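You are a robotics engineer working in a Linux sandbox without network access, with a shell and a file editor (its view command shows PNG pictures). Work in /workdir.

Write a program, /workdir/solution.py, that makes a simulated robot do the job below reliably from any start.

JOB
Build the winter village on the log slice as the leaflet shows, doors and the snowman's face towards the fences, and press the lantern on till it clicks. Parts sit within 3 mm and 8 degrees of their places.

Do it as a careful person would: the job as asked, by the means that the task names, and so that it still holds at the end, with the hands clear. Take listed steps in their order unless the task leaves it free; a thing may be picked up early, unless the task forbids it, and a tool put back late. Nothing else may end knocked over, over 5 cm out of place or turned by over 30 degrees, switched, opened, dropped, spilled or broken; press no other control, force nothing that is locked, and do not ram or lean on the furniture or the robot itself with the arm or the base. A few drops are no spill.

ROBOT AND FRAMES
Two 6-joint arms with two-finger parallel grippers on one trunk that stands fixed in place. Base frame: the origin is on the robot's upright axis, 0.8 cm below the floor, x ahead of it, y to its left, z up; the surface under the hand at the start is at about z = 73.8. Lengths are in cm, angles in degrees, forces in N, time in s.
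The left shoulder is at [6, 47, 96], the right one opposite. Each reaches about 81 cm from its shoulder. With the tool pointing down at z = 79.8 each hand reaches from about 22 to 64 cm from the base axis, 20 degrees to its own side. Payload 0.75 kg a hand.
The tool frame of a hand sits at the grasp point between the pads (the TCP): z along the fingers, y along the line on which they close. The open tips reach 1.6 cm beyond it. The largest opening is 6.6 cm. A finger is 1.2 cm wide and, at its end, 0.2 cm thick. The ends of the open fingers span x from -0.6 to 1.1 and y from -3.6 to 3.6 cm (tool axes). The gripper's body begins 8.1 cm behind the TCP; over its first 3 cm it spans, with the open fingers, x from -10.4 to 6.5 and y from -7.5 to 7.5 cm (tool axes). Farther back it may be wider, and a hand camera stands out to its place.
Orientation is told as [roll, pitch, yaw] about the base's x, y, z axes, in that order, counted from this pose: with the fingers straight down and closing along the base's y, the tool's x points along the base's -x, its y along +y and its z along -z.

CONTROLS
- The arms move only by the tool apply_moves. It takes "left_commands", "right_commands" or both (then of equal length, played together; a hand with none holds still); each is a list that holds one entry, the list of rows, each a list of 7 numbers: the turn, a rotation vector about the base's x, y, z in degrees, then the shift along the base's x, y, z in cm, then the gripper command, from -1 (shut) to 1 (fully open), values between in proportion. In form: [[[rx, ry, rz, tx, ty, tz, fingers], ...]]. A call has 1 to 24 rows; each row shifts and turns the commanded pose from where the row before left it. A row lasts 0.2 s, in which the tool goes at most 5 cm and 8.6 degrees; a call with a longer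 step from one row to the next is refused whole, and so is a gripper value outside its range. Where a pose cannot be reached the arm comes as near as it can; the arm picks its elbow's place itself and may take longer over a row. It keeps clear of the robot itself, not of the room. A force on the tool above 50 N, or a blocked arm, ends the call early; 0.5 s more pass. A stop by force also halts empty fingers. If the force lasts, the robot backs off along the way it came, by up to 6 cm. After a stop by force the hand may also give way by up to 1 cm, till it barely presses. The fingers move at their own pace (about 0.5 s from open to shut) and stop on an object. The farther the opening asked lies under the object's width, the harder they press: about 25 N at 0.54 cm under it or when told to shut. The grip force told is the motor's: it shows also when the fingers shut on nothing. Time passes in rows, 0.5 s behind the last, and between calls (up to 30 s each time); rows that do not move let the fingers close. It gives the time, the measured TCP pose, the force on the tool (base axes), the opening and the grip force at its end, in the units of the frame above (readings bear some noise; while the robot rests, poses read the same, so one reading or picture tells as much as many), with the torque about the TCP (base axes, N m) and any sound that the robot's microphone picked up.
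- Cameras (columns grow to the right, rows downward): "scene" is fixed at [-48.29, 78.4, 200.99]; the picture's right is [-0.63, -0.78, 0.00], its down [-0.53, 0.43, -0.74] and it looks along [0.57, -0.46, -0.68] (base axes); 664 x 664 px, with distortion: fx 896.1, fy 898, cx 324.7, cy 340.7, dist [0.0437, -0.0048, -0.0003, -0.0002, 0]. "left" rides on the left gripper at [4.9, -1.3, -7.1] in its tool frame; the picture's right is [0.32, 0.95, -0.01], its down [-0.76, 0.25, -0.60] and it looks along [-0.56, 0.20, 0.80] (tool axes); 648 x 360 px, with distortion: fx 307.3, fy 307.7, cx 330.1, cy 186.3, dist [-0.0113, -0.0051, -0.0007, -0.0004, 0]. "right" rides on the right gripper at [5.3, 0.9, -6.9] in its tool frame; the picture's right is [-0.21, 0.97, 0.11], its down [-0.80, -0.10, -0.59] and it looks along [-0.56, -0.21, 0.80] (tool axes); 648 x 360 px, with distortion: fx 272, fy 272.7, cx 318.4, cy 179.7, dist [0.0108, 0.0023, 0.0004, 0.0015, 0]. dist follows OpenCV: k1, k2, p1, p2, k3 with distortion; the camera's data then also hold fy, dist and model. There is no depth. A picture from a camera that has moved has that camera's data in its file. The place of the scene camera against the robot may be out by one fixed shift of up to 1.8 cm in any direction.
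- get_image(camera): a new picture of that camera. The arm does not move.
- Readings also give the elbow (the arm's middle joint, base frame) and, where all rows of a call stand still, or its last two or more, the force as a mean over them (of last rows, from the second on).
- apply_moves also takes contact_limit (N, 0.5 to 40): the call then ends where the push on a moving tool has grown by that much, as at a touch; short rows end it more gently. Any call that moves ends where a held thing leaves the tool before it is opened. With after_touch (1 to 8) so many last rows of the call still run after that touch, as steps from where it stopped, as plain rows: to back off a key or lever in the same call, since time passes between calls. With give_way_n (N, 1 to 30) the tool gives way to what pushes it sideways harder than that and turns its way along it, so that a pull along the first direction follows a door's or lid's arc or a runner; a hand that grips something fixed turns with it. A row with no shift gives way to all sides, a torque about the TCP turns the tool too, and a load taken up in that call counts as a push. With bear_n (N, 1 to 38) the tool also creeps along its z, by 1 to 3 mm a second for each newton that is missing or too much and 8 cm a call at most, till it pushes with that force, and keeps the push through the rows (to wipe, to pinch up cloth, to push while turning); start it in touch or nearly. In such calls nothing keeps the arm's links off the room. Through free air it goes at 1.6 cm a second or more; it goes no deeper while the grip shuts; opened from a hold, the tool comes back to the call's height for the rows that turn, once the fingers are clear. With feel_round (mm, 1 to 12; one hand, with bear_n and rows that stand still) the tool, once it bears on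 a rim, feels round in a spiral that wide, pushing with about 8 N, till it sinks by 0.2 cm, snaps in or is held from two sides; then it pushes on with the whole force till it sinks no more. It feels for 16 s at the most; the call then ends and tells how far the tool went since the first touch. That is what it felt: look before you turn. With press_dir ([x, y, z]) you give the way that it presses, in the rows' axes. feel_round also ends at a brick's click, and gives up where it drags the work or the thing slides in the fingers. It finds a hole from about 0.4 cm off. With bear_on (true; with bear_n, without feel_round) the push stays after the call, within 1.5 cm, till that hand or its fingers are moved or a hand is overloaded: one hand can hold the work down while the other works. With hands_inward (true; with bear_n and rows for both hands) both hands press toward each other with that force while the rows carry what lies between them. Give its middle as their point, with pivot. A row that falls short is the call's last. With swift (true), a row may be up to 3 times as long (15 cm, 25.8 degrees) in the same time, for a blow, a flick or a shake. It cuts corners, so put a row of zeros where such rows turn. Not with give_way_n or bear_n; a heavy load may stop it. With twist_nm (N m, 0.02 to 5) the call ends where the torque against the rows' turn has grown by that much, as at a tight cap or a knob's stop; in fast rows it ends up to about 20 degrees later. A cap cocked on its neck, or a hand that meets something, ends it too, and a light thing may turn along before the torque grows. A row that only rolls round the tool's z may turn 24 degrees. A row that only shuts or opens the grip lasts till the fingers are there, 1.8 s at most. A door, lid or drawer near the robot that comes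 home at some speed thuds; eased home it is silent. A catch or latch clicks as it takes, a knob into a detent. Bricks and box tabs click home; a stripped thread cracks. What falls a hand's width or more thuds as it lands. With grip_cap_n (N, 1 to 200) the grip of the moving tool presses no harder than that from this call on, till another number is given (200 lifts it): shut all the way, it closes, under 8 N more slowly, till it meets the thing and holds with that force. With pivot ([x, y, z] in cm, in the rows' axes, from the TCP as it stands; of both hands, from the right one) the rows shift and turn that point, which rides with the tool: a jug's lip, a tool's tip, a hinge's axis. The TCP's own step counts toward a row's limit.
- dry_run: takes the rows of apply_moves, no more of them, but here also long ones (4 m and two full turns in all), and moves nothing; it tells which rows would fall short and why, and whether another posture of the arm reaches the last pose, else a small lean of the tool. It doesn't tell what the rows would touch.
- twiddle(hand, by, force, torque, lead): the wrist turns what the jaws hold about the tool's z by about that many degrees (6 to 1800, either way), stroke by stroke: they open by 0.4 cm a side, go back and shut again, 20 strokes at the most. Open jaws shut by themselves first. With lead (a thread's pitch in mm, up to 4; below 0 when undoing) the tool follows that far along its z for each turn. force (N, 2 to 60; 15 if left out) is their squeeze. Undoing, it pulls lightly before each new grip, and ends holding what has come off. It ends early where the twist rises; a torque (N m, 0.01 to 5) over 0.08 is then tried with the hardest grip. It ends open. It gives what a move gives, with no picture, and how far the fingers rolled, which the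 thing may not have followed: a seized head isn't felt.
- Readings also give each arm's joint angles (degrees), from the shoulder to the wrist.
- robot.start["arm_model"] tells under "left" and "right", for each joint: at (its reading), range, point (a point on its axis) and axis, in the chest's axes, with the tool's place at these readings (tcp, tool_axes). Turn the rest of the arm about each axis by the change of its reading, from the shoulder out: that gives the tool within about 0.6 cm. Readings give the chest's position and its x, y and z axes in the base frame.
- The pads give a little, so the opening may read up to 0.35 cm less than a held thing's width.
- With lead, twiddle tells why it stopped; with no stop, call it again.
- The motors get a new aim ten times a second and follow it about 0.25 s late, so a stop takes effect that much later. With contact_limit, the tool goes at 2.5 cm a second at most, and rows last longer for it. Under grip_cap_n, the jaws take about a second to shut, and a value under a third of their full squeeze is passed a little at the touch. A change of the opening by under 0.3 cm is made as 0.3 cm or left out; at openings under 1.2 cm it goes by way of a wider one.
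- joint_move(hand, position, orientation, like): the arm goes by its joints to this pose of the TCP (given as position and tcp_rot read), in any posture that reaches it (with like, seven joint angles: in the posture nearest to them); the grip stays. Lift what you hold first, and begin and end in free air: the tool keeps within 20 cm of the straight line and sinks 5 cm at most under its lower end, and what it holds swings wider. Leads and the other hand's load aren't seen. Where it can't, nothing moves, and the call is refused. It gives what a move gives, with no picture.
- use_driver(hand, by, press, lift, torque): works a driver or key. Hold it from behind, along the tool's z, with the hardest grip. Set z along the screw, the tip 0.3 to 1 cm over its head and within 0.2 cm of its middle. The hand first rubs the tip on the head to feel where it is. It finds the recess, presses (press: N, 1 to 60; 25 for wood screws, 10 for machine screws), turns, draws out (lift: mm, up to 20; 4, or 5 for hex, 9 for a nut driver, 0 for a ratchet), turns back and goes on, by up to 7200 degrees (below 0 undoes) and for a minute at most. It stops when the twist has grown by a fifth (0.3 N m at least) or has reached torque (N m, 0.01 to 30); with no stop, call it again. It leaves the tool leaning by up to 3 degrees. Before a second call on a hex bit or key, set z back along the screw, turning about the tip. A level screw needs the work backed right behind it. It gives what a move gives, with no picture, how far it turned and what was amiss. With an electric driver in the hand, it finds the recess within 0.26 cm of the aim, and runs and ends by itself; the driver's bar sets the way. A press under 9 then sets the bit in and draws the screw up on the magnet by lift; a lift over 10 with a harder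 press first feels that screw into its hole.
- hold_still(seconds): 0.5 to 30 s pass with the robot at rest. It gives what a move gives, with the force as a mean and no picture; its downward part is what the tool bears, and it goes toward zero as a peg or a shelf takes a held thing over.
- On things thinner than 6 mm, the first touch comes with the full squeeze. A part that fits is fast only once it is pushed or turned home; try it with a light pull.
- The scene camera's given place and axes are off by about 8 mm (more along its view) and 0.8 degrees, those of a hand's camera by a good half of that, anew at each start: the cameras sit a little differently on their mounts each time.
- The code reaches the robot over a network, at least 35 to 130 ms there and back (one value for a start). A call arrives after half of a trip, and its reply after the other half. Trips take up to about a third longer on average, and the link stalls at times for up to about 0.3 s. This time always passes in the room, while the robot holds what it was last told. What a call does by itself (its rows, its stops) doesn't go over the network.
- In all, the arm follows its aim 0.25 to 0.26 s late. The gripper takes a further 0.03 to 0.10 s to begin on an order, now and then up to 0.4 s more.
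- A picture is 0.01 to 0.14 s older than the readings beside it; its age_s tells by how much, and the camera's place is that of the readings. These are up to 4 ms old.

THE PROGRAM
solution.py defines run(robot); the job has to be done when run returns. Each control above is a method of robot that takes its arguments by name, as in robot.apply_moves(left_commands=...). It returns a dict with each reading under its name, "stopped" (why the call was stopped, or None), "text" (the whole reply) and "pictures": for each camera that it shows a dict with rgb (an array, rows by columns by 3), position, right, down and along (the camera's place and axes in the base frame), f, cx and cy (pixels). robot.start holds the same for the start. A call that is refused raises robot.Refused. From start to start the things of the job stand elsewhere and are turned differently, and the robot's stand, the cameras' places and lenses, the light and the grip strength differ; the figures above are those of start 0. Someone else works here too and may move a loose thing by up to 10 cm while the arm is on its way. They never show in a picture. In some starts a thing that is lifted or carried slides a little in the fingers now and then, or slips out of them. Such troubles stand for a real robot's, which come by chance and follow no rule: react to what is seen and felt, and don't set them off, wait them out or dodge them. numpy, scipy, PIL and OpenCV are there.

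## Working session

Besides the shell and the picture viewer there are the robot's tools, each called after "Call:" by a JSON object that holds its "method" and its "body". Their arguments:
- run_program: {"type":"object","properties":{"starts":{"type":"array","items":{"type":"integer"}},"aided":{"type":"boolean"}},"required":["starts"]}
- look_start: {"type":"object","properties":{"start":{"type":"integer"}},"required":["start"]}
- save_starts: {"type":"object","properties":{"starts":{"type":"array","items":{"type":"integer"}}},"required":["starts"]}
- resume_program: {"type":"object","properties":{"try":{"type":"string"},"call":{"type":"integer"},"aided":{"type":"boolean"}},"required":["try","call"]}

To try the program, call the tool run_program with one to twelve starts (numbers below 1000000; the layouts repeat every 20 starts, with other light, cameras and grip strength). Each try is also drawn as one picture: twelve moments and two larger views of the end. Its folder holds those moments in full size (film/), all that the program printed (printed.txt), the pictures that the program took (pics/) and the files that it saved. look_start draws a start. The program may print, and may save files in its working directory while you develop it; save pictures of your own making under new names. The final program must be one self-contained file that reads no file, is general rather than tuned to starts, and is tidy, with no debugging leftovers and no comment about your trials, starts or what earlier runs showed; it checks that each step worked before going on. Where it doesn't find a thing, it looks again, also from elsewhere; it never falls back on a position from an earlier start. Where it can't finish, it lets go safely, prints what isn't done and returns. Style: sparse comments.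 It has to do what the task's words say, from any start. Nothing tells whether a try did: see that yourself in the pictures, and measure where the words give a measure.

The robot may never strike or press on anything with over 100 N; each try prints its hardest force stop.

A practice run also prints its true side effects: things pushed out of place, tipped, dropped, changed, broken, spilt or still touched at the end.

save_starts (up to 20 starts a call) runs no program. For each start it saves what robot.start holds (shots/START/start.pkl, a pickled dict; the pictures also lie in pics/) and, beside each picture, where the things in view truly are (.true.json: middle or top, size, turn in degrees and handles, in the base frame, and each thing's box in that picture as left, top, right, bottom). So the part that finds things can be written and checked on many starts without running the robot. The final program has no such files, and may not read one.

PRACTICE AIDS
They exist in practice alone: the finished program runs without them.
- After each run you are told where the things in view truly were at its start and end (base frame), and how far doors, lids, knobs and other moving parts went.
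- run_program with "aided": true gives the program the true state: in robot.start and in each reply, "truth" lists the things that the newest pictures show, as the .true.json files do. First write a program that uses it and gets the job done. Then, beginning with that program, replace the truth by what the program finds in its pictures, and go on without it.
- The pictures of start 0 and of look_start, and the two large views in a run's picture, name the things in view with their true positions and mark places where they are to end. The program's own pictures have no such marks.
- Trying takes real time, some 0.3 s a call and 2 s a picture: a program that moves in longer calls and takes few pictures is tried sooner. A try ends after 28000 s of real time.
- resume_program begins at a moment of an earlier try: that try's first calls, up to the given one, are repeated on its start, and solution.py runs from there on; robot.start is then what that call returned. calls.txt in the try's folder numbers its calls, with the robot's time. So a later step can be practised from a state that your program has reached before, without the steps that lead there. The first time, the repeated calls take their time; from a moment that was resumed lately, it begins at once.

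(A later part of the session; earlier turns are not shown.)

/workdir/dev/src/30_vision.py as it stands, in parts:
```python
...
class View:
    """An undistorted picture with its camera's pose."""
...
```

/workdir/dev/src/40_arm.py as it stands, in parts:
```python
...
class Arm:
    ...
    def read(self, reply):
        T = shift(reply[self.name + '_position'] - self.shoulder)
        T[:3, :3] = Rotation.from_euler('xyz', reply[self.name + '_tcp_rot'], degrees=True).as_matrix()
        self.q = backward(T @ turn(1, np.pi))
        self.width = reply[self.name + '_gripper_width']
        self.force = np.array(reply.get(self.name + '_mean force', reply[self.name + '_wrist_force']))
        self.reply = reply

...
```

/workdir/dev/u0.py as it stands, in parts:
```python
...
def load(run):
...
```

```bash
cd /workdir && ls && ls dev dev/src runs | head -80 && cat dev/src/10_geom.py dev/src/30_vision.py
```

```text
dev
pics
runs
shots
solution.py
start0
tmp
dev:
base0.py
exp1.py
exp1r.py
fr0.py
fr1.py
fr2.py
kin0.py
kinfit0.py
logfit0.py
rec.py
src
u0.py

dev/src:
10_geom.py
30_vision.py
40_arm.py

runs:
002_start1
003_start0
004_start11
004_start6
005_start11
005_start6
006_start0
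006_start1
006_start11
006_start12
006_start14
006_start15
006_start18
006_start3
006_start4
006_start7
006_start8
006_start9
"""Builds the winter village on the log slice.

The arms are calibrated against the slice, every part is found by fitting its shape to the hand
cameras' pictures, and each step of the leaflet is checked before the next one begins.
Lengths are in cm and angles in radians; poses are 4 x 4 matrices in the base frame.
"""
import itertools

import cv2
import numpy as np
from scipy.spatial import ConvexHull
from scipy.spatial.transform import Rotation

DEG = np.pi / 180
UP = np.array([0.0, 0.0, 1.0])


# ---------------------------------------------------------------- geometry

def turn(axis, angle):
    angle = np.asarray(angle, float)
    i, j = (axis + 1) % 3, (axis + 2) % 3
    T = np.tile(np.eye(4), angle.shape + (1, 1))
    T[..., i, i] = T[..., j, j] = np.cos(angle)
    T[..., j, i] = np.sin(angle)
    T[..., i, j] = -T[..., j, i]
    return T


def shift(v):
    v = np.asarray(v, float)
    T = np.tile(np.eye(4), v.shape[:-1] + (1, 1))
    T[..., :3, 3] = v
    return T


def motion(v):
    """The pose with rotation vector v[:3] and position v[3:]."""
    v = np.asarray(v, float)
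    T = shift(v[..., 3:])
    T[..., :3, :3] = Rotation.from_rotvec(v[..., :3]).as_matrix()
    return T


def inverse(T):
    out = np.zeros_like(T)
    out[..., :3, :3] = np.swapaxes(T[..., :3, :3], -1, -2)
    out[..., :3, 3:] = -out[..., :3, :3] @ T[..., :3, 3:]
    out[..., 3, 3] = 1
    return out


def nudged(T, v):
    """T turned about its own origin by v[:3] and shifted by v[3:], in the outer axes."""
    out = motion(v)
    out[..., :3, :3] = out[..., :3, :3] @ T[..., :3, :3]
    out[..., :3, 3] += T[..., :3, 3]
    return out


def change(A, B):
    """The v for which nudged(A, v) is B."""
    R = B[..., :3, :3] @ np.swapaxes(A[..., :3, :3], -1, -2)
    return np.concatenate([Rotation.from_matrix(R).as_rotvec(), B[..., :3, 3] - A[..., :3, 3]], -1)


def carried(T, points):
    return points @ np.swapaxes(T[..., :3, :3], -1, -2) + T[..., None, :3, 3]


def length(v):
    return np.sqrt(np.sum(np.square(v), -1))


def unit(v):
    return v / (length(v)[..., None] + 1e-12)


def wrap(angle, period=2 * np.pi):
    return (angle + period / 2) % period - period / 2


def heading(T):
    return np.arctan2(T[..., 1, 0], T[..., 0, 0])


def grid(*axes):
    return np.stack(np.meshgrid(*axes, indexing='ij'), -1).reshape(-1, len(axes)).astype(float)


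def firmness(tilt, yaw, across, height):
    """Information matrix of a pose from its spreads in degrees and cm."""
    return np.diag(np.array([tilt * DEG, tilt * DEG, yaw * DEG, across, across, height]) ** -2.0)


# ---------------------------------------------------------------- pictures

def camera_pose(picture):
    T = shift(picture['position'])
    T[:3, :3] = Rotation.from_matrix(np.transpose([picture['right'], picture['down'], picture['along']])).as_matrix()
    return T


def sample(image, pixels, mode=cv2.INTER_LINEAR):
    flat = np.float32(pixels).reshape(-1, 2)
    padded = np.zeros((len(flat) // 512 + 1, 512, 2), np.float32)
    padded.reshape(-1, 2)[:len(flat)] = flat
    values = cv2.remap(image, padded, None, mode).reshape((-1,) + image.shape[2:])
    return values[:len(flat)].reshape(pixels.shape[:-1] + image.shape[2:])


class View:
    """An undistorted picture with its camera's pose."""

    def __init__(self, picture, pose=None):
        self.focal = np.array([picture['f'], picture.get('fy', picture['f'])])
        self.middle = np.array([picture['cx'], picture['cy']])
        K = np.array([[self.focal[0], 0, self.middle[0]], [0, self.focal[1], self.middle[1]], [0, 0, 1]])
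        rgb = np.ascontiguousarray(picture['rgb'], np.uint8)
        maps = cv2.initUndistortRectifyMap(K, np.float64(picture.get('dist', np.zeros(5))), None, K,
                                           rgb.shape[1::-1], cv2.CV_32FC1)
        self.rgb = cv2.remap(rgb, *maps, cv2.INTER_CUBIC, borderMode=cv2.BORDER_REPLICATE)
        inside = cv2.remap(np.ones(rgb.shape[:2], np.uint8), *maps, cv2.INTER_NEAREST)
        self.frame = cv2.erode(inside, np.ones((5, 5)), borderValue=0)
        self.clear = self.frame.copy()
        self.smooth = cv2.GaussianBlur(np.float32(self.rgb), (0, 0), 0.7)
        self.pose = camera_pose(picture) if pose is None else pose

    def pixels(self, points):
        local = (points - self.pose[:3, 3]) @ self.pose[:3, :3]
        return local[..., :2] / np.maximum(local[..., 2:], 0.05) * self.focal + self.middle

    def hide(self, solids, T):
        pass


def finger_solids(width):
    return []


RECESSES = [(-4, 6, 2.85, 2.85), (.4, 6, 5.05, 3.65), (10.5, .5, 4.25, 3.25), (-5, -8.2, 5.65, 1.45), (2.8, -8.2, 5.65, 1.45)]
BORES = [(-10.5, 4, 3.13), (7.8, 7.2, 3.13), (-12.2, -3, 2.53), (10.2, -6.2, 2.53), (-4.5, -1.5, 2.22), (3.5, -1.8, 2.73)]


def slice_edges():
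    """Points on the edges of the slice's pale face, with the directions in which it lies."""
    points, normals = [], []
    for x, y, long, wide in RECESSES:
        for side in (-1, 1):
            for a in np.linspace(-.42, .42, int(3 * long)):
                points.append([x + a * long, y + side * wide / 2, 0])
                normals.append([0, side, 0])
            for a in np.linspace(-.36, .36, int(3 * wide)):
                points.append([x + side * long / 2, y + a * wide, 0])
                normals.append([side, 0, 0])
    for (x, y, across), a in itertools.product(BORES, np.arange(0, 360, 20) * DEG):
        normals.append([np.cos(a), np.sin(a), 0])
        points.append([x, y, 0] + np.multiply(normals[-1], across / 2))
    for a in np.arange(0, 360, 2) * DEG:
        normals.append(-unit(np.array([np.cos(a) / 16.3, np.sin(a) / 11.85, 0])))
        points.append([16.29 * np.cos(a), 11.85 * np.sin(a), 0] - normals[-1] * (.048 * np.sin(5 * a + .15) + .033 * np.sin(11 * a - 1.17)))
    return np.array(points), np.array(normals, float)


SLICE_POINTS, SLICE_NORMALS = slice_edges()
PALENESS = np.float32([0.1, 0.3, 0.6])


def slopes(grey, blur):
    """Gradient field with the strong edges all equally long."""
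    grey = cv2.GaussianBlur(grey, (0, 0), blur)
    field = np.dstack([cv2.Sobel(grey, -1, 1, 0), cv2.Sobel(grey, -1, 0, 1)]) / 8
    return field / (length(field)[..., None] + 9 / blur)


def search_slice(view, height):
    """Rough pose of the slice, wherever it lies in the picture."""
    cell, corner = 0.4, np.array([10.0, -55.0])
    spots = grid(np.arange(275), np.arange(190))[:, ::-1] * cell + corner
    pixels = view.pixels(np.c_[spots, np.full(len(spots), height)]).reshape(275, 190, 2)
    field = slopes(sample(view.smooth, pixels) @ PALENESS, 1) * sample(view.clear, pixels)[..., None]
    best = (-np.inf, None)
    for yaw in np.arange(0, 360, 3) * DEG:
        template = np.zeros((91, 91, 2), np.float32)
        at = np.rint(carried(turn(2, yaw), SLICE_POINTS) / cell).astype(int) + 45
        np.add.at(template, (at[:, 1], at[:, 0]), carried(turn(2, yaw), SLICE_NORMALS)[:, :2])
        _, score, _, place = cv2.minMaxLoc(cv2.matchTemplate(field, template, cv2.TM_CCORR))
        if score > best[0]:
            best = (score, shift([*(corner + np.add(place, 45) * cell), height]) @ turn(2, yaw))
    return best[1]


def swing_to_slice(view, T, span):
    """The slice's pose T, swung about the camera by up to span degrees to match the picture."""
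    field = slopes(view.smooth @ PALENESS, 2.5) * view.clear[..., None]
    points, normals = carried(T, SLICE_POINTS[::2]), SLICE_NORMALS[::2] @ T[:3, :3].T
    across = across_edges(view, points, np.cross(normals, UP), normals)[1]
    steps = np.arange(-span, span + 0.1, 0.8)
    swings = view.pose @ motion(grid(steps, steps, steps[::2], [0], [0], [0]) * DEG) @ inverse(view.pose)
    scores = np.sum(sample(field, view.pixels(carried(swings, points))) * across, (1, 2))
    return swings[np.argmax(scores)] @ T


def across_edges(view, points, tangents, outward):
    """Pixels of edge points and the directions across their edges."""
    pixels = view.pixels(points)
    across = unit((view.pixels(points + 0.01 * tangents) - pixels)[:, ::-1] * [1, -1])
    side = np.sum((view.pixels(points + 0.01 * outward) - pixels) * across, 1)
    return pixels, across * np.where(side < 0, -1, 1)[:, None]


def nearest_edges(view, pixels, across, reach, contrast=None):
    """How far along `across` the picture has an edge, and how strong it is."""
    steps = np.arange(-reach - 1, reach + 1.1, 0.5)
    line = pixels[:, None] + steps[:, None] * across[:, None]
    colours = sample(view.smooth, line)
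    rise = colours[:, 2:] - colours[:, :-2]
    rise = length(rise) / 1.7 if contrast is None else np.maximum(rise @ contrast, 0)
    a, b, c = rise[:, :-2], rise[:, 1:-1], rise[:, 2:]
    peak = b * (b >= a) * (b >= c) * sample(view.clear, line[:, 2:-2], cv2.INTER_NEAREST)
    best = np.arange(len(pixels)), np.argmax(peak * np.exp(-(steps[2:-2] / reach) ** 2), 1)
    finer = 0.25 * (a[best] - c[best]) / np.minimum(a[best] - 2 * b[best] + c[best], -1e-6)
    return steps[2:-2][best[1]] + np.clip(finer, -0.5, 0.5), peak[best]


def fit(views, edges_of, T, prior, reaches, anchor=None, contrast=None):
    """Moves the pose T till its edges lie on those in the views.

    Gives the pose, the information that the views hold on it, and the share of edges met.
    """
    anchor = T if anchor is None else anchor
    for reach in reaches:
        rates, gaps, strengths = [], [], []
        for view in views:
            points, tangents, outward = edges_of(view, T)
            pixels, across = across_edges(view, points, tangents, outward)
            seen = sample(view.clear, pixels, cv2.INTER_NEAREST) > 0
            points, pixels, across = points[seen], pixels[seen], across[seen]
            gap, strength = nearest_edges(view, pixels, across, reach, contrast)
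            depth = (points - view.pose[:3, 3]) @ view.pose[:3, 2]
            pull = np.c_[across * view.focal, -np.sum(across * (pixels - view.middle), 1)]
            pull = pull @ view.pose[:3, :3].T / depth[:, None]
            rates.append(np.c_[np.cross(points - T[:3, 3], pull), pull])
            gaps.append(gap)
            strengths.append(strength)
        rate, gap, strength = map(np.concatenate, (rates, gaps, strengths))
        trust = np.clip((strength - 2) / 8, 0, 1)
        spread, step = max(0.45, reach / 4), np.zeros(6)
        for softness in (3, 1.5, 1, 1):
            weight = trust / (1 + ((gap - rate @ step) / (softness * spread)) ** 2) / (2 * spread) ** 2
            information = rate.T * weight @ rate
            step = np.linalg.solve(information + prior, rate.T * weight @ gap + prior @ change(T, anchor))
        T = nudged(T, step)
    met = (abs(gap - rate @ step) < 1) & (strength > 3)
    return T, information, met.sum() / (len(met) + 10)


def fit_slice(views, T, prior, reaches):
    def edges_of(view, T):
        normals = SLICE_NORMALS @ T[:3, :3].T
        return carried(T, SLICE_POINTS), np.cross(normals, T[:3, 2]), normals
    return fit(views, edges_of, T, prior, reaches, contrast=PALENESS)


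def least_squares(residuals, x, spread, rounds=4):
    for _ in range(rounds):
        r = residuals(x)
        J = np.stack([(residuals(x + step) - r) * 1e3 for step in np.diag(spread) * 1e-3], 1)
        x = x - spread * np.linalg.solve(J.T @ J, J.T @ r)
    return x
```

```bash
cd /workdir && cat dev/src/40_arm.py dev/exp1.py dev/exp1r.py dev/rec.py dev/u0.py
```

```text
# ---------------------------------------------------------------- arms

UPPER_ARM, FOREARM, HAND = np.array([6.0, 0.0, 30.0]), 30.0, 20.0
JOINT_LOW = np.array([-170, -60, 23, -165, 14, -168]) * DEG
JOINT_HIGH = np.array([170, 68.5, 165, 165, 121, 168]) * DEG
WIDEST = 6.6
# spreads of: joint offsets, their growth with load, the shoulder's pose, the camera's mount
ERROR_SPREAD = np.r_[np.array([1, 1, 1.5, 3, 3, 3, .01, .5, .5, .3, .3, .01, .15, .15, .01]) * DEG,
                     [.3] * 3, [.8 * DEG] * 3, [.5] * 3]


def joint_loads(q):
    """Gravity's torque on each joint, as a share of its largest."""
    fore = q[..., 1] + q[..., 2]
    s, c = np.sin(fore), np.cos(fore)
    s3, c3, s4, c4 = np.sin(q[..., 3]), np.cos(q[..., 3]), np.sin(q[..., 4]), np.cos(q[..., 4])
    elbow = 0.8 * s + 0.2 * (s * c4 + c * c3 * s4)
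    return np.stack([0 * s, 0.57 * np.sin(q[..., 1] + 0.2) + 0.43 * elbow, elbow,
                     -s * s3 * s4, s * c3 * c4 + c * s4, 0 * s], -1)


def forward(q):
    """Tool pose from the shoulder."""
    return (turn(2, q[..., 0]) @ turn(1, q[..., 1]) @ shift(UPPER_ARM) @ turn(1, q[..., 2])
            @ shift(FOREARM * UP) @ turn(2, q[..., 3]) @ turn(1, q[..., 4]) @ turn(2, q[..., 5])
            @ shift(HAND * UP))


def backward(T):
    """Joint angles for a tool pose from the shoulder; out of reach the elbow is straight."""
    wrist = T[..., :3, 3] - HAND * T[..., :3, 2]
    upper, crook = length(UPPER_ARM), np.arctan2(UPPER_ARM[0], UPPER_ARM[2])
    bend = np.arccos(np.clip((length(wrist) ** 2 - upper ** 2 - FOREARM ** 2) / (2 * upper * FOREARM), -1, 1))
    lift = (np.arctan2(length(wrist[..., :2]), wrist[..., 2]) - crook
            - np.arctan2(FOREARM * np.sin(bend), upper + FOREARM * np.cos(bend)))
    waist = np.arctan2(wrist[..., 1], wrist[..., 0])
    M = inverse(turn(2, waist) @ turn(1, lift + bend + crook)) @ T
    return np.stack([waist, lift, bend + crook, np.arctan2(M[..., 1, 2], M[..., 0, 2]),
                     np.arccos(np.clip(M[..., 2, 2], -1, 1)), np.arctan2(M[..., 2, 1], -M[..., 2, 0])], -1)


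def tool_pose(position, yaw, lean):
    """The tool pointing down, its fingers swung by lean towards the direction yaw."""
    return shift(position) @ turn(2, yaw) @ turn(1, np.pi - lean)


class Arm:
    """One arm: its calibration, and moves that allow for the friction in its joints."""

    def __init__(self, robot, name):
        start = robot.start
        self.robot, self.name = robot, name
        self.shoulder = np.add(start['chest position'], start['arm_model'][name]['point'][1])
        self.errors = np.zeros(len(ERROR_SPREAD))
        self.strain = np.zeros(6)
        self.read(start)
        self.opening = self.width
        self.given_mount = inverse(shift(self.shoulder) @ forward(self.q)) @ camera_pose(start['pictures'][name])

    def read(self, reply):
        T = shift(reply[self.name + '_position'] - self.shoulder)
        T[:3, :3] = Rotation.from_euler('xyz', reply[self.name + '_tcp_rot'], degrees=True).as_matrix()
        self.q = backward(T @ turn(1, np.pi))
        self.width = reply[self.name + '_gripper_width']
        self.force = np.array(reply.get(self.name + '_mean force', reply[self.name + '_wrist_force']))
        self.reply = reply

    def tool_at(self, q, errors=None):
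        e = self.errors if errors is None else errors
        return shift(self.shoulder) @ motion(e[12:18]) @ forward(q + e[:6] + e[6:12] * joint_loads(q))

    def mount(self, errors=None):
        return self.given_mount @ motion((self.errors if errors is None else errors)[18:])

    @property
    def tool(self):
        return self.tool_at(self.q)

    def joints_for(self, T):
        e = self.errors
        q = backward(inverse(shift(self.shoulder) @ motion(e[12:18])) @ T) - e[:6]
        return q - e[6:12] * joint_loads(q)

    def reaches(self, T):
        q = self.joints_for(T)
        return np.all((q > JOINT_LOW) & (q < JOINT_HIGH), -1)

    def bearing(self, point):
        return np.arctan2(point[1] - self.shoulder[1], point[0] - self.shoulder[0])

    @staticmethod
    def play(q):
        """How far each joint's command must lead before the joint moves."""
        return (np.array([.2, .45, .25, .15, .2, .15]) + [0, .85, .3, 0, 0, 0] * abs(joint_loads(q))) * DEG

    @staticmethod
    def sag(q):
        return np.array([0, 1.6, .5, 0, 0, 0]) * joint_loads(q) * DEG

    def send(self, steps, **options):
        fingers = float(np.clip(2 * self.opening / WIDEST - 1, -1, 1))
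        rows = [[*map(float, step[:3] / DEG), *map(float, step[3:]), fingers] for step in steps]
        self.read(self.robot.apply_moves(**{self.name + '_commands': [rows]}, **options))
        return self.reply

    def follow(self, path, rest=0, **options):
        """Goes through the joint angles of path, one a row. False if a call was stopped."""
        for begin in range(0, len(path), 24 - rest):
            piece = path[begin:begin + 24 - rest]
            before, strain = self.q, self.strain
            aims = [before + strain - self.sag(before)]
            reached = before
            for q in piece:
                moving = abs(q - reached) > 0.02 * DEG
                strain = np.where(moving, np.sign(q - reached) * self.play(q), strain)
                reached = np.where(moving, q, reached)
                aims.append(reached + strain - self.sag(reached))
            poses = forward(np.array(aims))
            pause = rest if begin + len(piece) == len(path) else 0
            self.send(np.r_[change(poses[:-1], poses[1:]), np.zeros((pause, 6))], **options)
            play = self.play(self.q)
            pulled = (self.q - before) * np.sign(strain) > 0.12 * DEG
            self.strain = np.where(pulled, np.sign(strain) * play, np.clip(strain + reached - self.q, -play, play))
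            if self.reply['stopped']:
                return False
        return True

    def line(self, goal, pace=3.0):
        """Joint angles along the straight way to a nearby pose."""
        whole = change(self.tool, goal)
        count = int(max(length(whole[3:]) / pace, length(whole[:3]) / (1.6 * pace * DEG))) + 1
        return self.joints_for(nudged(self.tool, np.arange(1, count + 1)[:, None] / count * whole))

    def sweep(self, goal, start=None):
        """Joint angles along a way on which the joints turn evenly and the height changes evenly."""
        start = self.tool if start is None else start
        a, b = self.joints_for(start), self.joints_for(goal)
        share = np.linspace(0, 1, 301)
        path = a + share[:, None] * (b - a)
        poses = self.tool_at(path)
        poses[:, 2, 3] = np.maximum(poses[:, 2, 3], start[2, 3] + share * (goal[2, 3] - start[2, 3]))
        path = self.joints_for(poses)
        steps = change(poses[:-1], poses[1:])
        rows = np.r_[0, np.cumsum(np.maximum(length(steps[:, 3:]) / 4, length(steps[:, :3]) / (7.5 * DEG)))]
        marks = np.linspace(min(0.3, rows[-1]), rows[-1], int(rows[-1]) + 2)
        return np.stack([np.interp(marks, rows, joint) for joint in path.T], 1)

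    def set_fingers(self, opening, rows=3, **options):
        self.opening = opening
        self.send(np.zeros((rows, 6)), **options)

    def look(self):
        picture = self.robot.get_image(camera=self.name)['pictures'][self.name]
        self.q = backward(shift(-self.shoulder) @ camera_pose(picture) @ inverse(self.given_mount))
        view = View(picture, self.tool @ self.mount())
        view.q, view.width = self.q, self.width
        view.hide(finger_solids(self.width), self.tool)
        return view

def viewpoint(arm, target, distance, yaw, slant, lowest):
    """A reachable tool pose whose camera sees target above the fingertips, close to the wishes."""
    sight = unit(arm.mount()[:3, :3] @ [0, -0.25, 1])
    options = grid(distance + np.arange(-4, 13, 2), yaw + np.arange(-60, 61, 15) * DEG, np.arange(-30, 56, 5) * DEG)
    poses = tool_pose(np.zeros(3), options[:, 1], options[:, 2])
    poses[:, :3, 3] = target - carried(poses, arm.mount()[None, :3, 3])[:, 0] - options[:, :1] * (poses[:, :3, :3] @ sight)
    cost = length((options - [distance, yaw, slant]) / [4, 25 * DEG, 10 * DEG])
    cost[~arm.reaches(poses) | (poses[:, 2, 3] < lowest) | (poses[:, 0, 3] < 22)] = np.inf
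    return poses[np.argmin(cost)] if np.isfinite(cost.min()) else None

def park(arm):
    T = tool_pose(arm.shoulder + [24, 3 * np.sign(arm.shoulder[1]), 8], 0, 0)
    arm.follow(arm.sweep(T))

def solve(arms, sights, guess):
    n = len(ERROR_SPREAD)
    spread = np.r_[ERROR_SPREAD, ERROR_SPREAD, 1e-4, 1e-4, .1, 3, 3, 3]
    def residuals(x):
        out = [x / spread]; S = nudged(guess, x[-6:])
        for i, arm in enumerate(arms):
            mine = [s for s in sights if s[0] is arm]
            if mine:
                e = x[i * n:i * n + n]; q, rel, W = (np.array([s[k] for s in mine]) for k in (1, 2, 3))
                out.append((W @ change(S, arm.tool_at(q, e) @ arm.mount(e) @ rel)[..., None]).ravel())
        return np.concatenate(out)
    x = least_squares(residuals, np.r_[arms[0].errors, arms[1].errors, np.zeros(6)], spread, 3)
    arms[0].errors, arms[1].errors = x[:n], x[n:2 * n]
    return nudged(guess, x[-6:]), residuals(x)[len(x):]

def calibrate(robot, arms, wishes):
    for arm in arms: park(arm)
    scene = View(robot.get_image(camera='scene')['pictures']['scene'])
    S, _, met = fit_slice([scene], search_slice(scene, 76.8), firmness(1, 10, 3, 3), [5, 3, 2, 2])
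    note('scene', S[:3, 3], heading(S) / DEG, met)
    guess = S = shift(S[:3, 3]) @ turn(2, heading(S)); sights = []
    for arm in arms:
        for k, (d, yaw, slant) in enumerate(wishes):
            T = viewpoint(arm, S[:3, 3], d, arm.bearing(S[:3, 3]) + yaw * DEG * np.sign(arm.shoulder[1]), slant * DEG, S[2, 3] + (14 if k < 2 else 11))
            if T is None: continue
            arm.follow(arm.sweep(T), rest=2); view = arm.look()
            M, info, met = fit_slice([view], swing_to_slice(view, S, 9.6 if k < 3 else 3.2), firmness(5, 5, 3, 3), [10, 6, 4, 2, 2])
            note(arm.name, k, T[:3, 3], met, change(S, M) / ([DEG] * 3 + [1] * 3), 'miss', change(T, arm.tool) / ([DEG] * 3 + [1] * 3))
            if met > .4:
                W = np.linalg.cholesky(np.linalg.inv(np.linalg.inv(info) + np.linalg.inv(firmness(.08, .08, .04, .04)))).T
                sights.append((arm, view.q, inverse(view.pose) @ M, W)); S, r = solve(arms, sights, guess)
        note(arm.errors[:15] / DEG, arm.errors[15:18], arm.errors[18:21] / DEG, arm.errors[21:], r.std(), S[:3, 3], heading(S) / DEG)
        yield arm, S
        park(arm)

def run(robot):
    arms = [Arm(robot, n) for n in ('left', 'right')]
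    for arm, S in calibrate(robot, arms, [(30, 0, 0), (28, 45, -10), (24, 100, 0), (26, 140, -10), (24, 40, 30), (24, 0, 35), (24, -45, 20), (26, -100, -5), (22, -20, -15), (36, 10, 0)]):
        side = np.sign(arm.shoulder[1])
        for x, y, d, yaw, slant in [(0, 22, 34, 0, -10), (0, 30, 28, -60, 0), (0, 30, 28, 60, 0), (8, 30, 24, 0, -10), (-8, 30, 24, 0, -15), (0, 26, 30, -120, -5)]:
            c = S[:3, 3] + [x, y * side, -2.4]
            T = viewpoint(arm, c, d, yaw * DEG * side, slant * DEG, S[2, 3] + 11)
            if T is None: continue
            arm.follow(arm.sweep(T), rest=2); arm.look(); note('survey', arm.name, T[:3, 3])
        c = S[:3, 3]; b = arm.bearing(c); c = c - 5 * np.array([np.cos(b), np.sin(b), 0])
        T = next(T for T in tool_pose(c + 12 * UP, b, np.arange(-15, 50, 5) * DEG) if arm.reaches(T))
        arm.follow(arm.sweep(T)); arm.follow(arm.line(shift(-8.5 * UP) @ T))
        for w in (6.6, 4.4, 2.2, 0.8, 6.6):
            arm.set_fingers(w); arm.look(); note('finger', arm.name, arm.width)
        arm.follow(arm.line(T))


import pickle as _pickle, time as _time, os as _os
cv2.setNumThreads(1)
class Recorder:
    def __init__(s, robot):
        s.r = robot; s.start = robot.start; s.Refused = robot.Refused; s.n = 0; s.truth = {}
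        s.f = open('log.pkl', 'wb'); _pickle.dump(('start', {}, robot.start), s.f); s.t = 0
    def __getattr__(s, name):
        def call(**k):
            try:
                o = getattr(s.r, name)(**k)
            except s.Refused as e:
                _pickle.dump((name, k, str(e)), s.f); s.n += 1; note('REFUSED', e); raise
            _pickle.dump((name, k, o), s.f); s.f.flush(); s.n += 1; s.t = o.get('time_s', s.t); s.last = o
            extra = [l for l in o['text'].split('\n') if not l.startswith(('left_', 'right_', 'time_s', 'chest', 'taken')) and 'allow a turn' not in l]
            if extra: note('  SAYS', ' | '.join(extra))
            return o
        return call
_R = None; _N = None
def note(*a):
    global _N
    if _N is None: _N = open('notes.txt', 'w')
    with np.printoptions(precision=2, suppress=True, linewidth=200):
        print('%4d %5.0f %4.0f' % (_R.n, _R.t, _time.process_time()), *[('%.2f' % x if isinstance(x, (float, np.floating)) else x) for x in a], file=_N, flush=True)
_run = run
def run(robot):
    global _R
    _R = Recorder(robot)
    _run(_R)
import pickle, numpy as np, cv2
exec(open('/workdir/dev/base0.py').read()); exec(open('/workdir/dev/kin0.py').read())
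np.set_printoptions(precision=2,suppress=True,linewidth=170)
def load(run):
    L=pickle.load(open(f'/workdir/runs/{run}/log.pkl','rb')); out=[]; last=L[0][1]
    for i,(tag,o) in enumerate(L):
        if tag.startswith('move'): last=o
        if tag.startswith('pic'):
            _,h,t=tag.split(' ',2); p=dict(o['pictures'][h]); p.update(h=h,tag=t,i=i,read=last,truth=o.get('truth'))
            p['R']=np.array([p['right'],p['down'],p['along']]).T; p['K']=np.array([[p['f'],0,p['cx']],[0,p['fy'],p['cy']],[0,0,1]])
            out.append(p)
    return L[0][1],out
def proj(p,X,R=None,t=None):
    R=p['R'] if R is None else R; t=p['position'] if t is None else t
    Y=(np.atleast_2d(X)-t)@R
    return cv2.projectPoints(Y.astype(float),np.zeros(3),np.zeros(3),p['K'],p['dist'])[0][:,0]
def mont(ims,n,fn='/workdir/tmp/a.jpg'):
    ims=list(ims)
    while len(ims)%n: ims.append(np.zeros_like(ims[0]))
    cv2.imwrite(fn,np.vstack([np.hstack(ims[i:i+n]) for i in range(0,len(ims),n)])[...,::-1],[cv2.IMWRITE_JPEG_QUALITY,92])
```

View /workdir/start0/pics/000_scene.png

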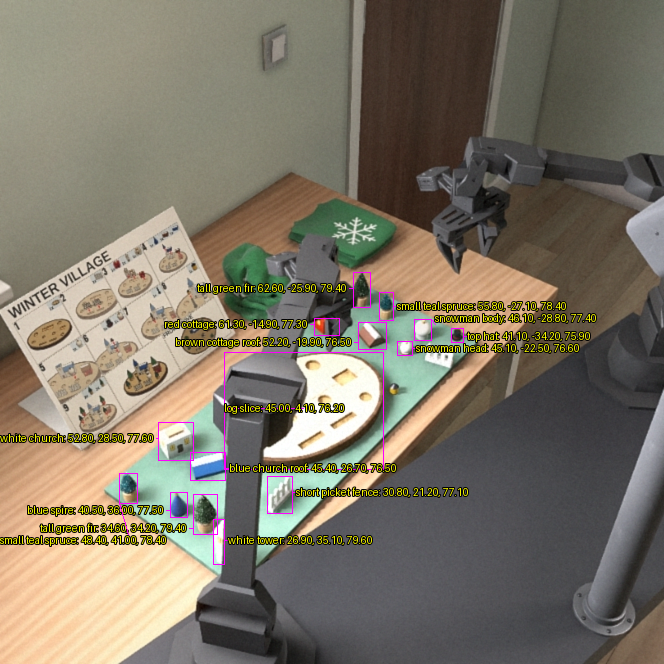

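```bash
cd /workdir && cat > dev/u1.py <<'EOF'
import pickle, numpy as np, cv2, glob, json, sys, time
np.set_printoptions(precision=2,suppress=True,linewidth=190)
def loadlog(run):
    out=[]
    with open(f'/workdir/runs/{run}/log.pkl','rb') as f:
        while True:
            try: out.append(pickle.load(f))
            except Exception: break
    return out
def mont(ims,n,fn='/workdir/tmp/a.jpg'):
    ims=[np.uint8(np.clip(i,0,255)) for i in ims]
    while len(ims)%n: ims.append(np.zeros_like(ims[0]))
    cv2.imwrite(fn,np.vstack([np.hstack(ims[i:i+n]) for i in range(0,len(ims),n)])[...,::-1],[cv2.IMWRITE_JPEG_QUALITY,92])
EOF
python3 -c "
exec(open('dev/u1.py').read())
L=loadlog('006_start11')
P=[o['pictures']['left']['rgb'] for n,k,o in L if n=='get_image' and k['camera']=='left']
print(len(P))
mont([P[0],P[10],P[11],P[-5],P[-3],P[-2]],2)
print(L[0][2]['arm_model']['left'])
print([ (k) for k in L[0][2].keys()])
"
```

```text
21
{'at': [33.99, 13.97, 0.0, 85.22, 0.07, 81.7, 33.85], 'range': [[-175.0, 175.0], [-104.0, 70.0], [0.0, 0.0], [2.0, 178.0], [-175.0, 175.0], [-105.0, 126.0], [-175.0, 175.0]], 'point': [[6.0, 47.0, -4.8], [6.0, 47.0, 0.0], [6.0, 47.0, 0.0], [16.8, 39.72, 27.67], [33.17, 28.68, 24.48], [41.35, 23.17, 22.88], [41.21, 23.25, 12.4]], 'axis': [[0.0, 0.0, -1.0], [0.559, 0.8292, 0.0], [0.0, 0.0, 0.0], [0.559, 0.8292, 0.0], [-0.8185, 0.5518, 0.1599], [0.5588, 0.8293, -0.0011], [0.0136, -0.0078, 0.9999]], 'slides': [False, False, False, False, False, False, False], 'tcp': [41.09, 23.32, 2.91], 'tool_axes': [[-0.9999, 0.0014, 0.0128], [0.0015, 1.0, 0.0078], [-0.0128, 0.0078, -0.9999]]}
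['stopped', 'text', 'time_s', 'left_position', 'left_tcp_rot', 'left_wrist_force', 'left_ft_torque', 'left_gripper_width', 'left_finger_force', 'left_joint angles', 'left_elbow', 'right_position', 'right_tcp_rot', 'right_wrist_force', 'right_ft_torque', 'right_gripper_width', 'right_finger_force', 'right_joint angles', 'right_elbow', 'chest position', 'chest axes', 'truth', 'pictures', 'arm_model']
```

View /workdir/tmp/a.jpg

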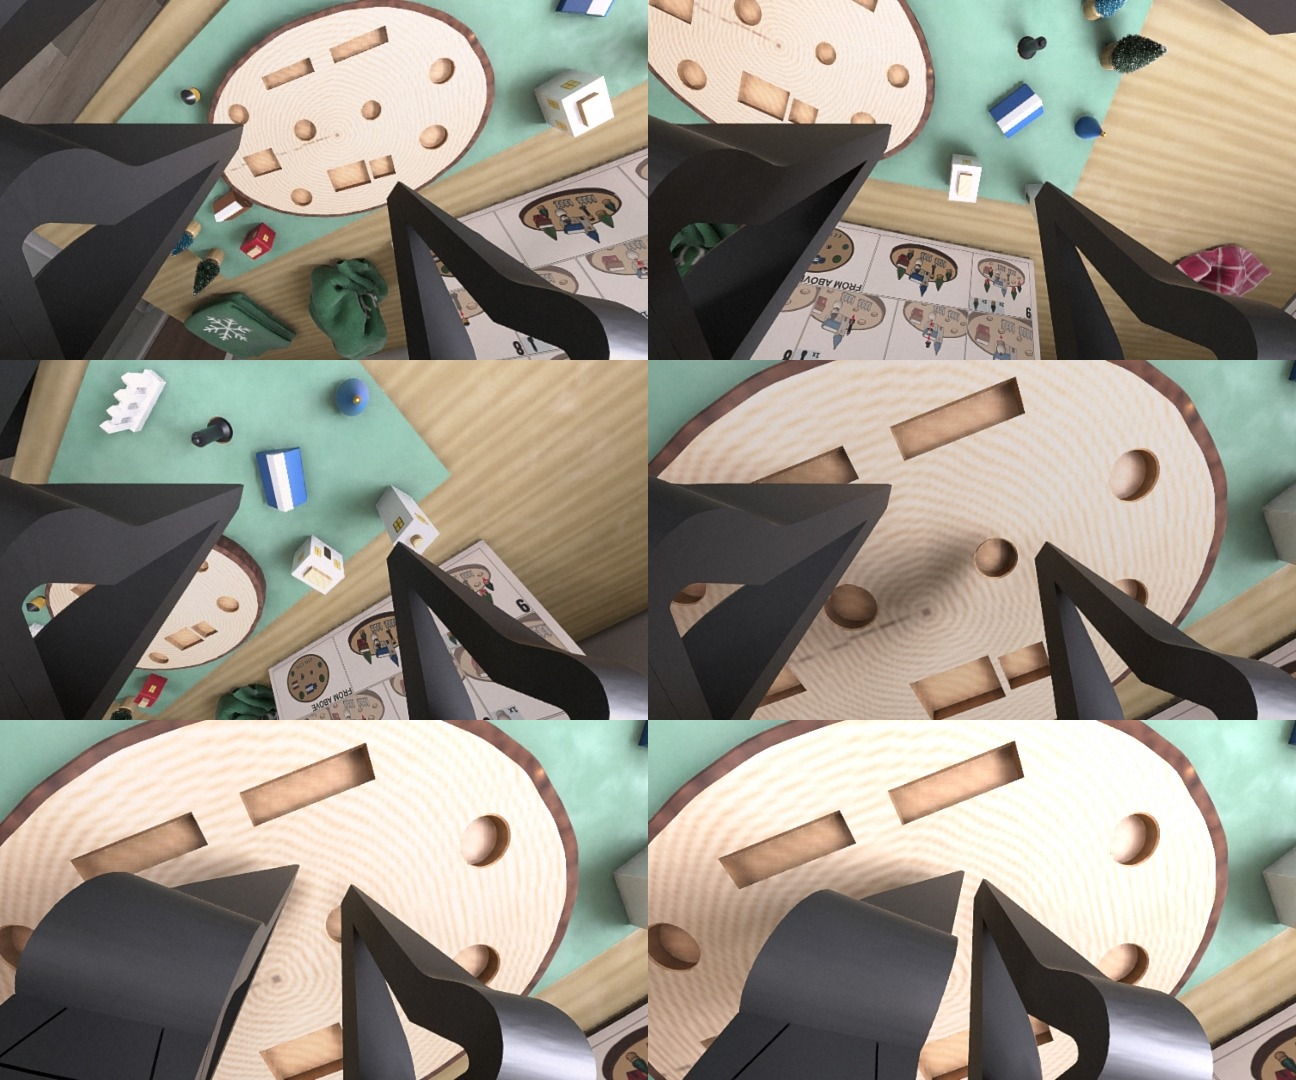

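```bash
cd /workdir && python3 -c "
exec(open('dev/u1.py').read())
for f in ('10_geom','30_vision','40_arm'): exec(open(f'dev/src/{f}.py').read())
L=loadlog('006_start11')
P=[o['pictures']['left'] for n,k,o in L if n=='get_image' and k['camera']=='left']
ims=[]
for p in (P[-5],P[-3]):
    v=View(p); im=255*(v.rgb/255.)**0.55
    im=cv2.resize(np.uint8(im),None,fx=2.2,fy=2.2,interpolation=cv2.INTER_CUBIC)
    for x in range(0,648,50): cv2.putText(im,str(x),(int(x*2.2),232),0,.4,(255,0,0),1); im[220:,int(x*2.2+.6)][::8]=(255,0,0)
    for y in range(100,360,50): cv2.putText(im,str(y),(0,int(y*2.2)),0,.4,(255,0,0),1); im[int(y*2.2+.6),::8]=(255,0,0)
    ims.append(im[220:])
mont(ims,1)
"
```

```text
(no output)
```

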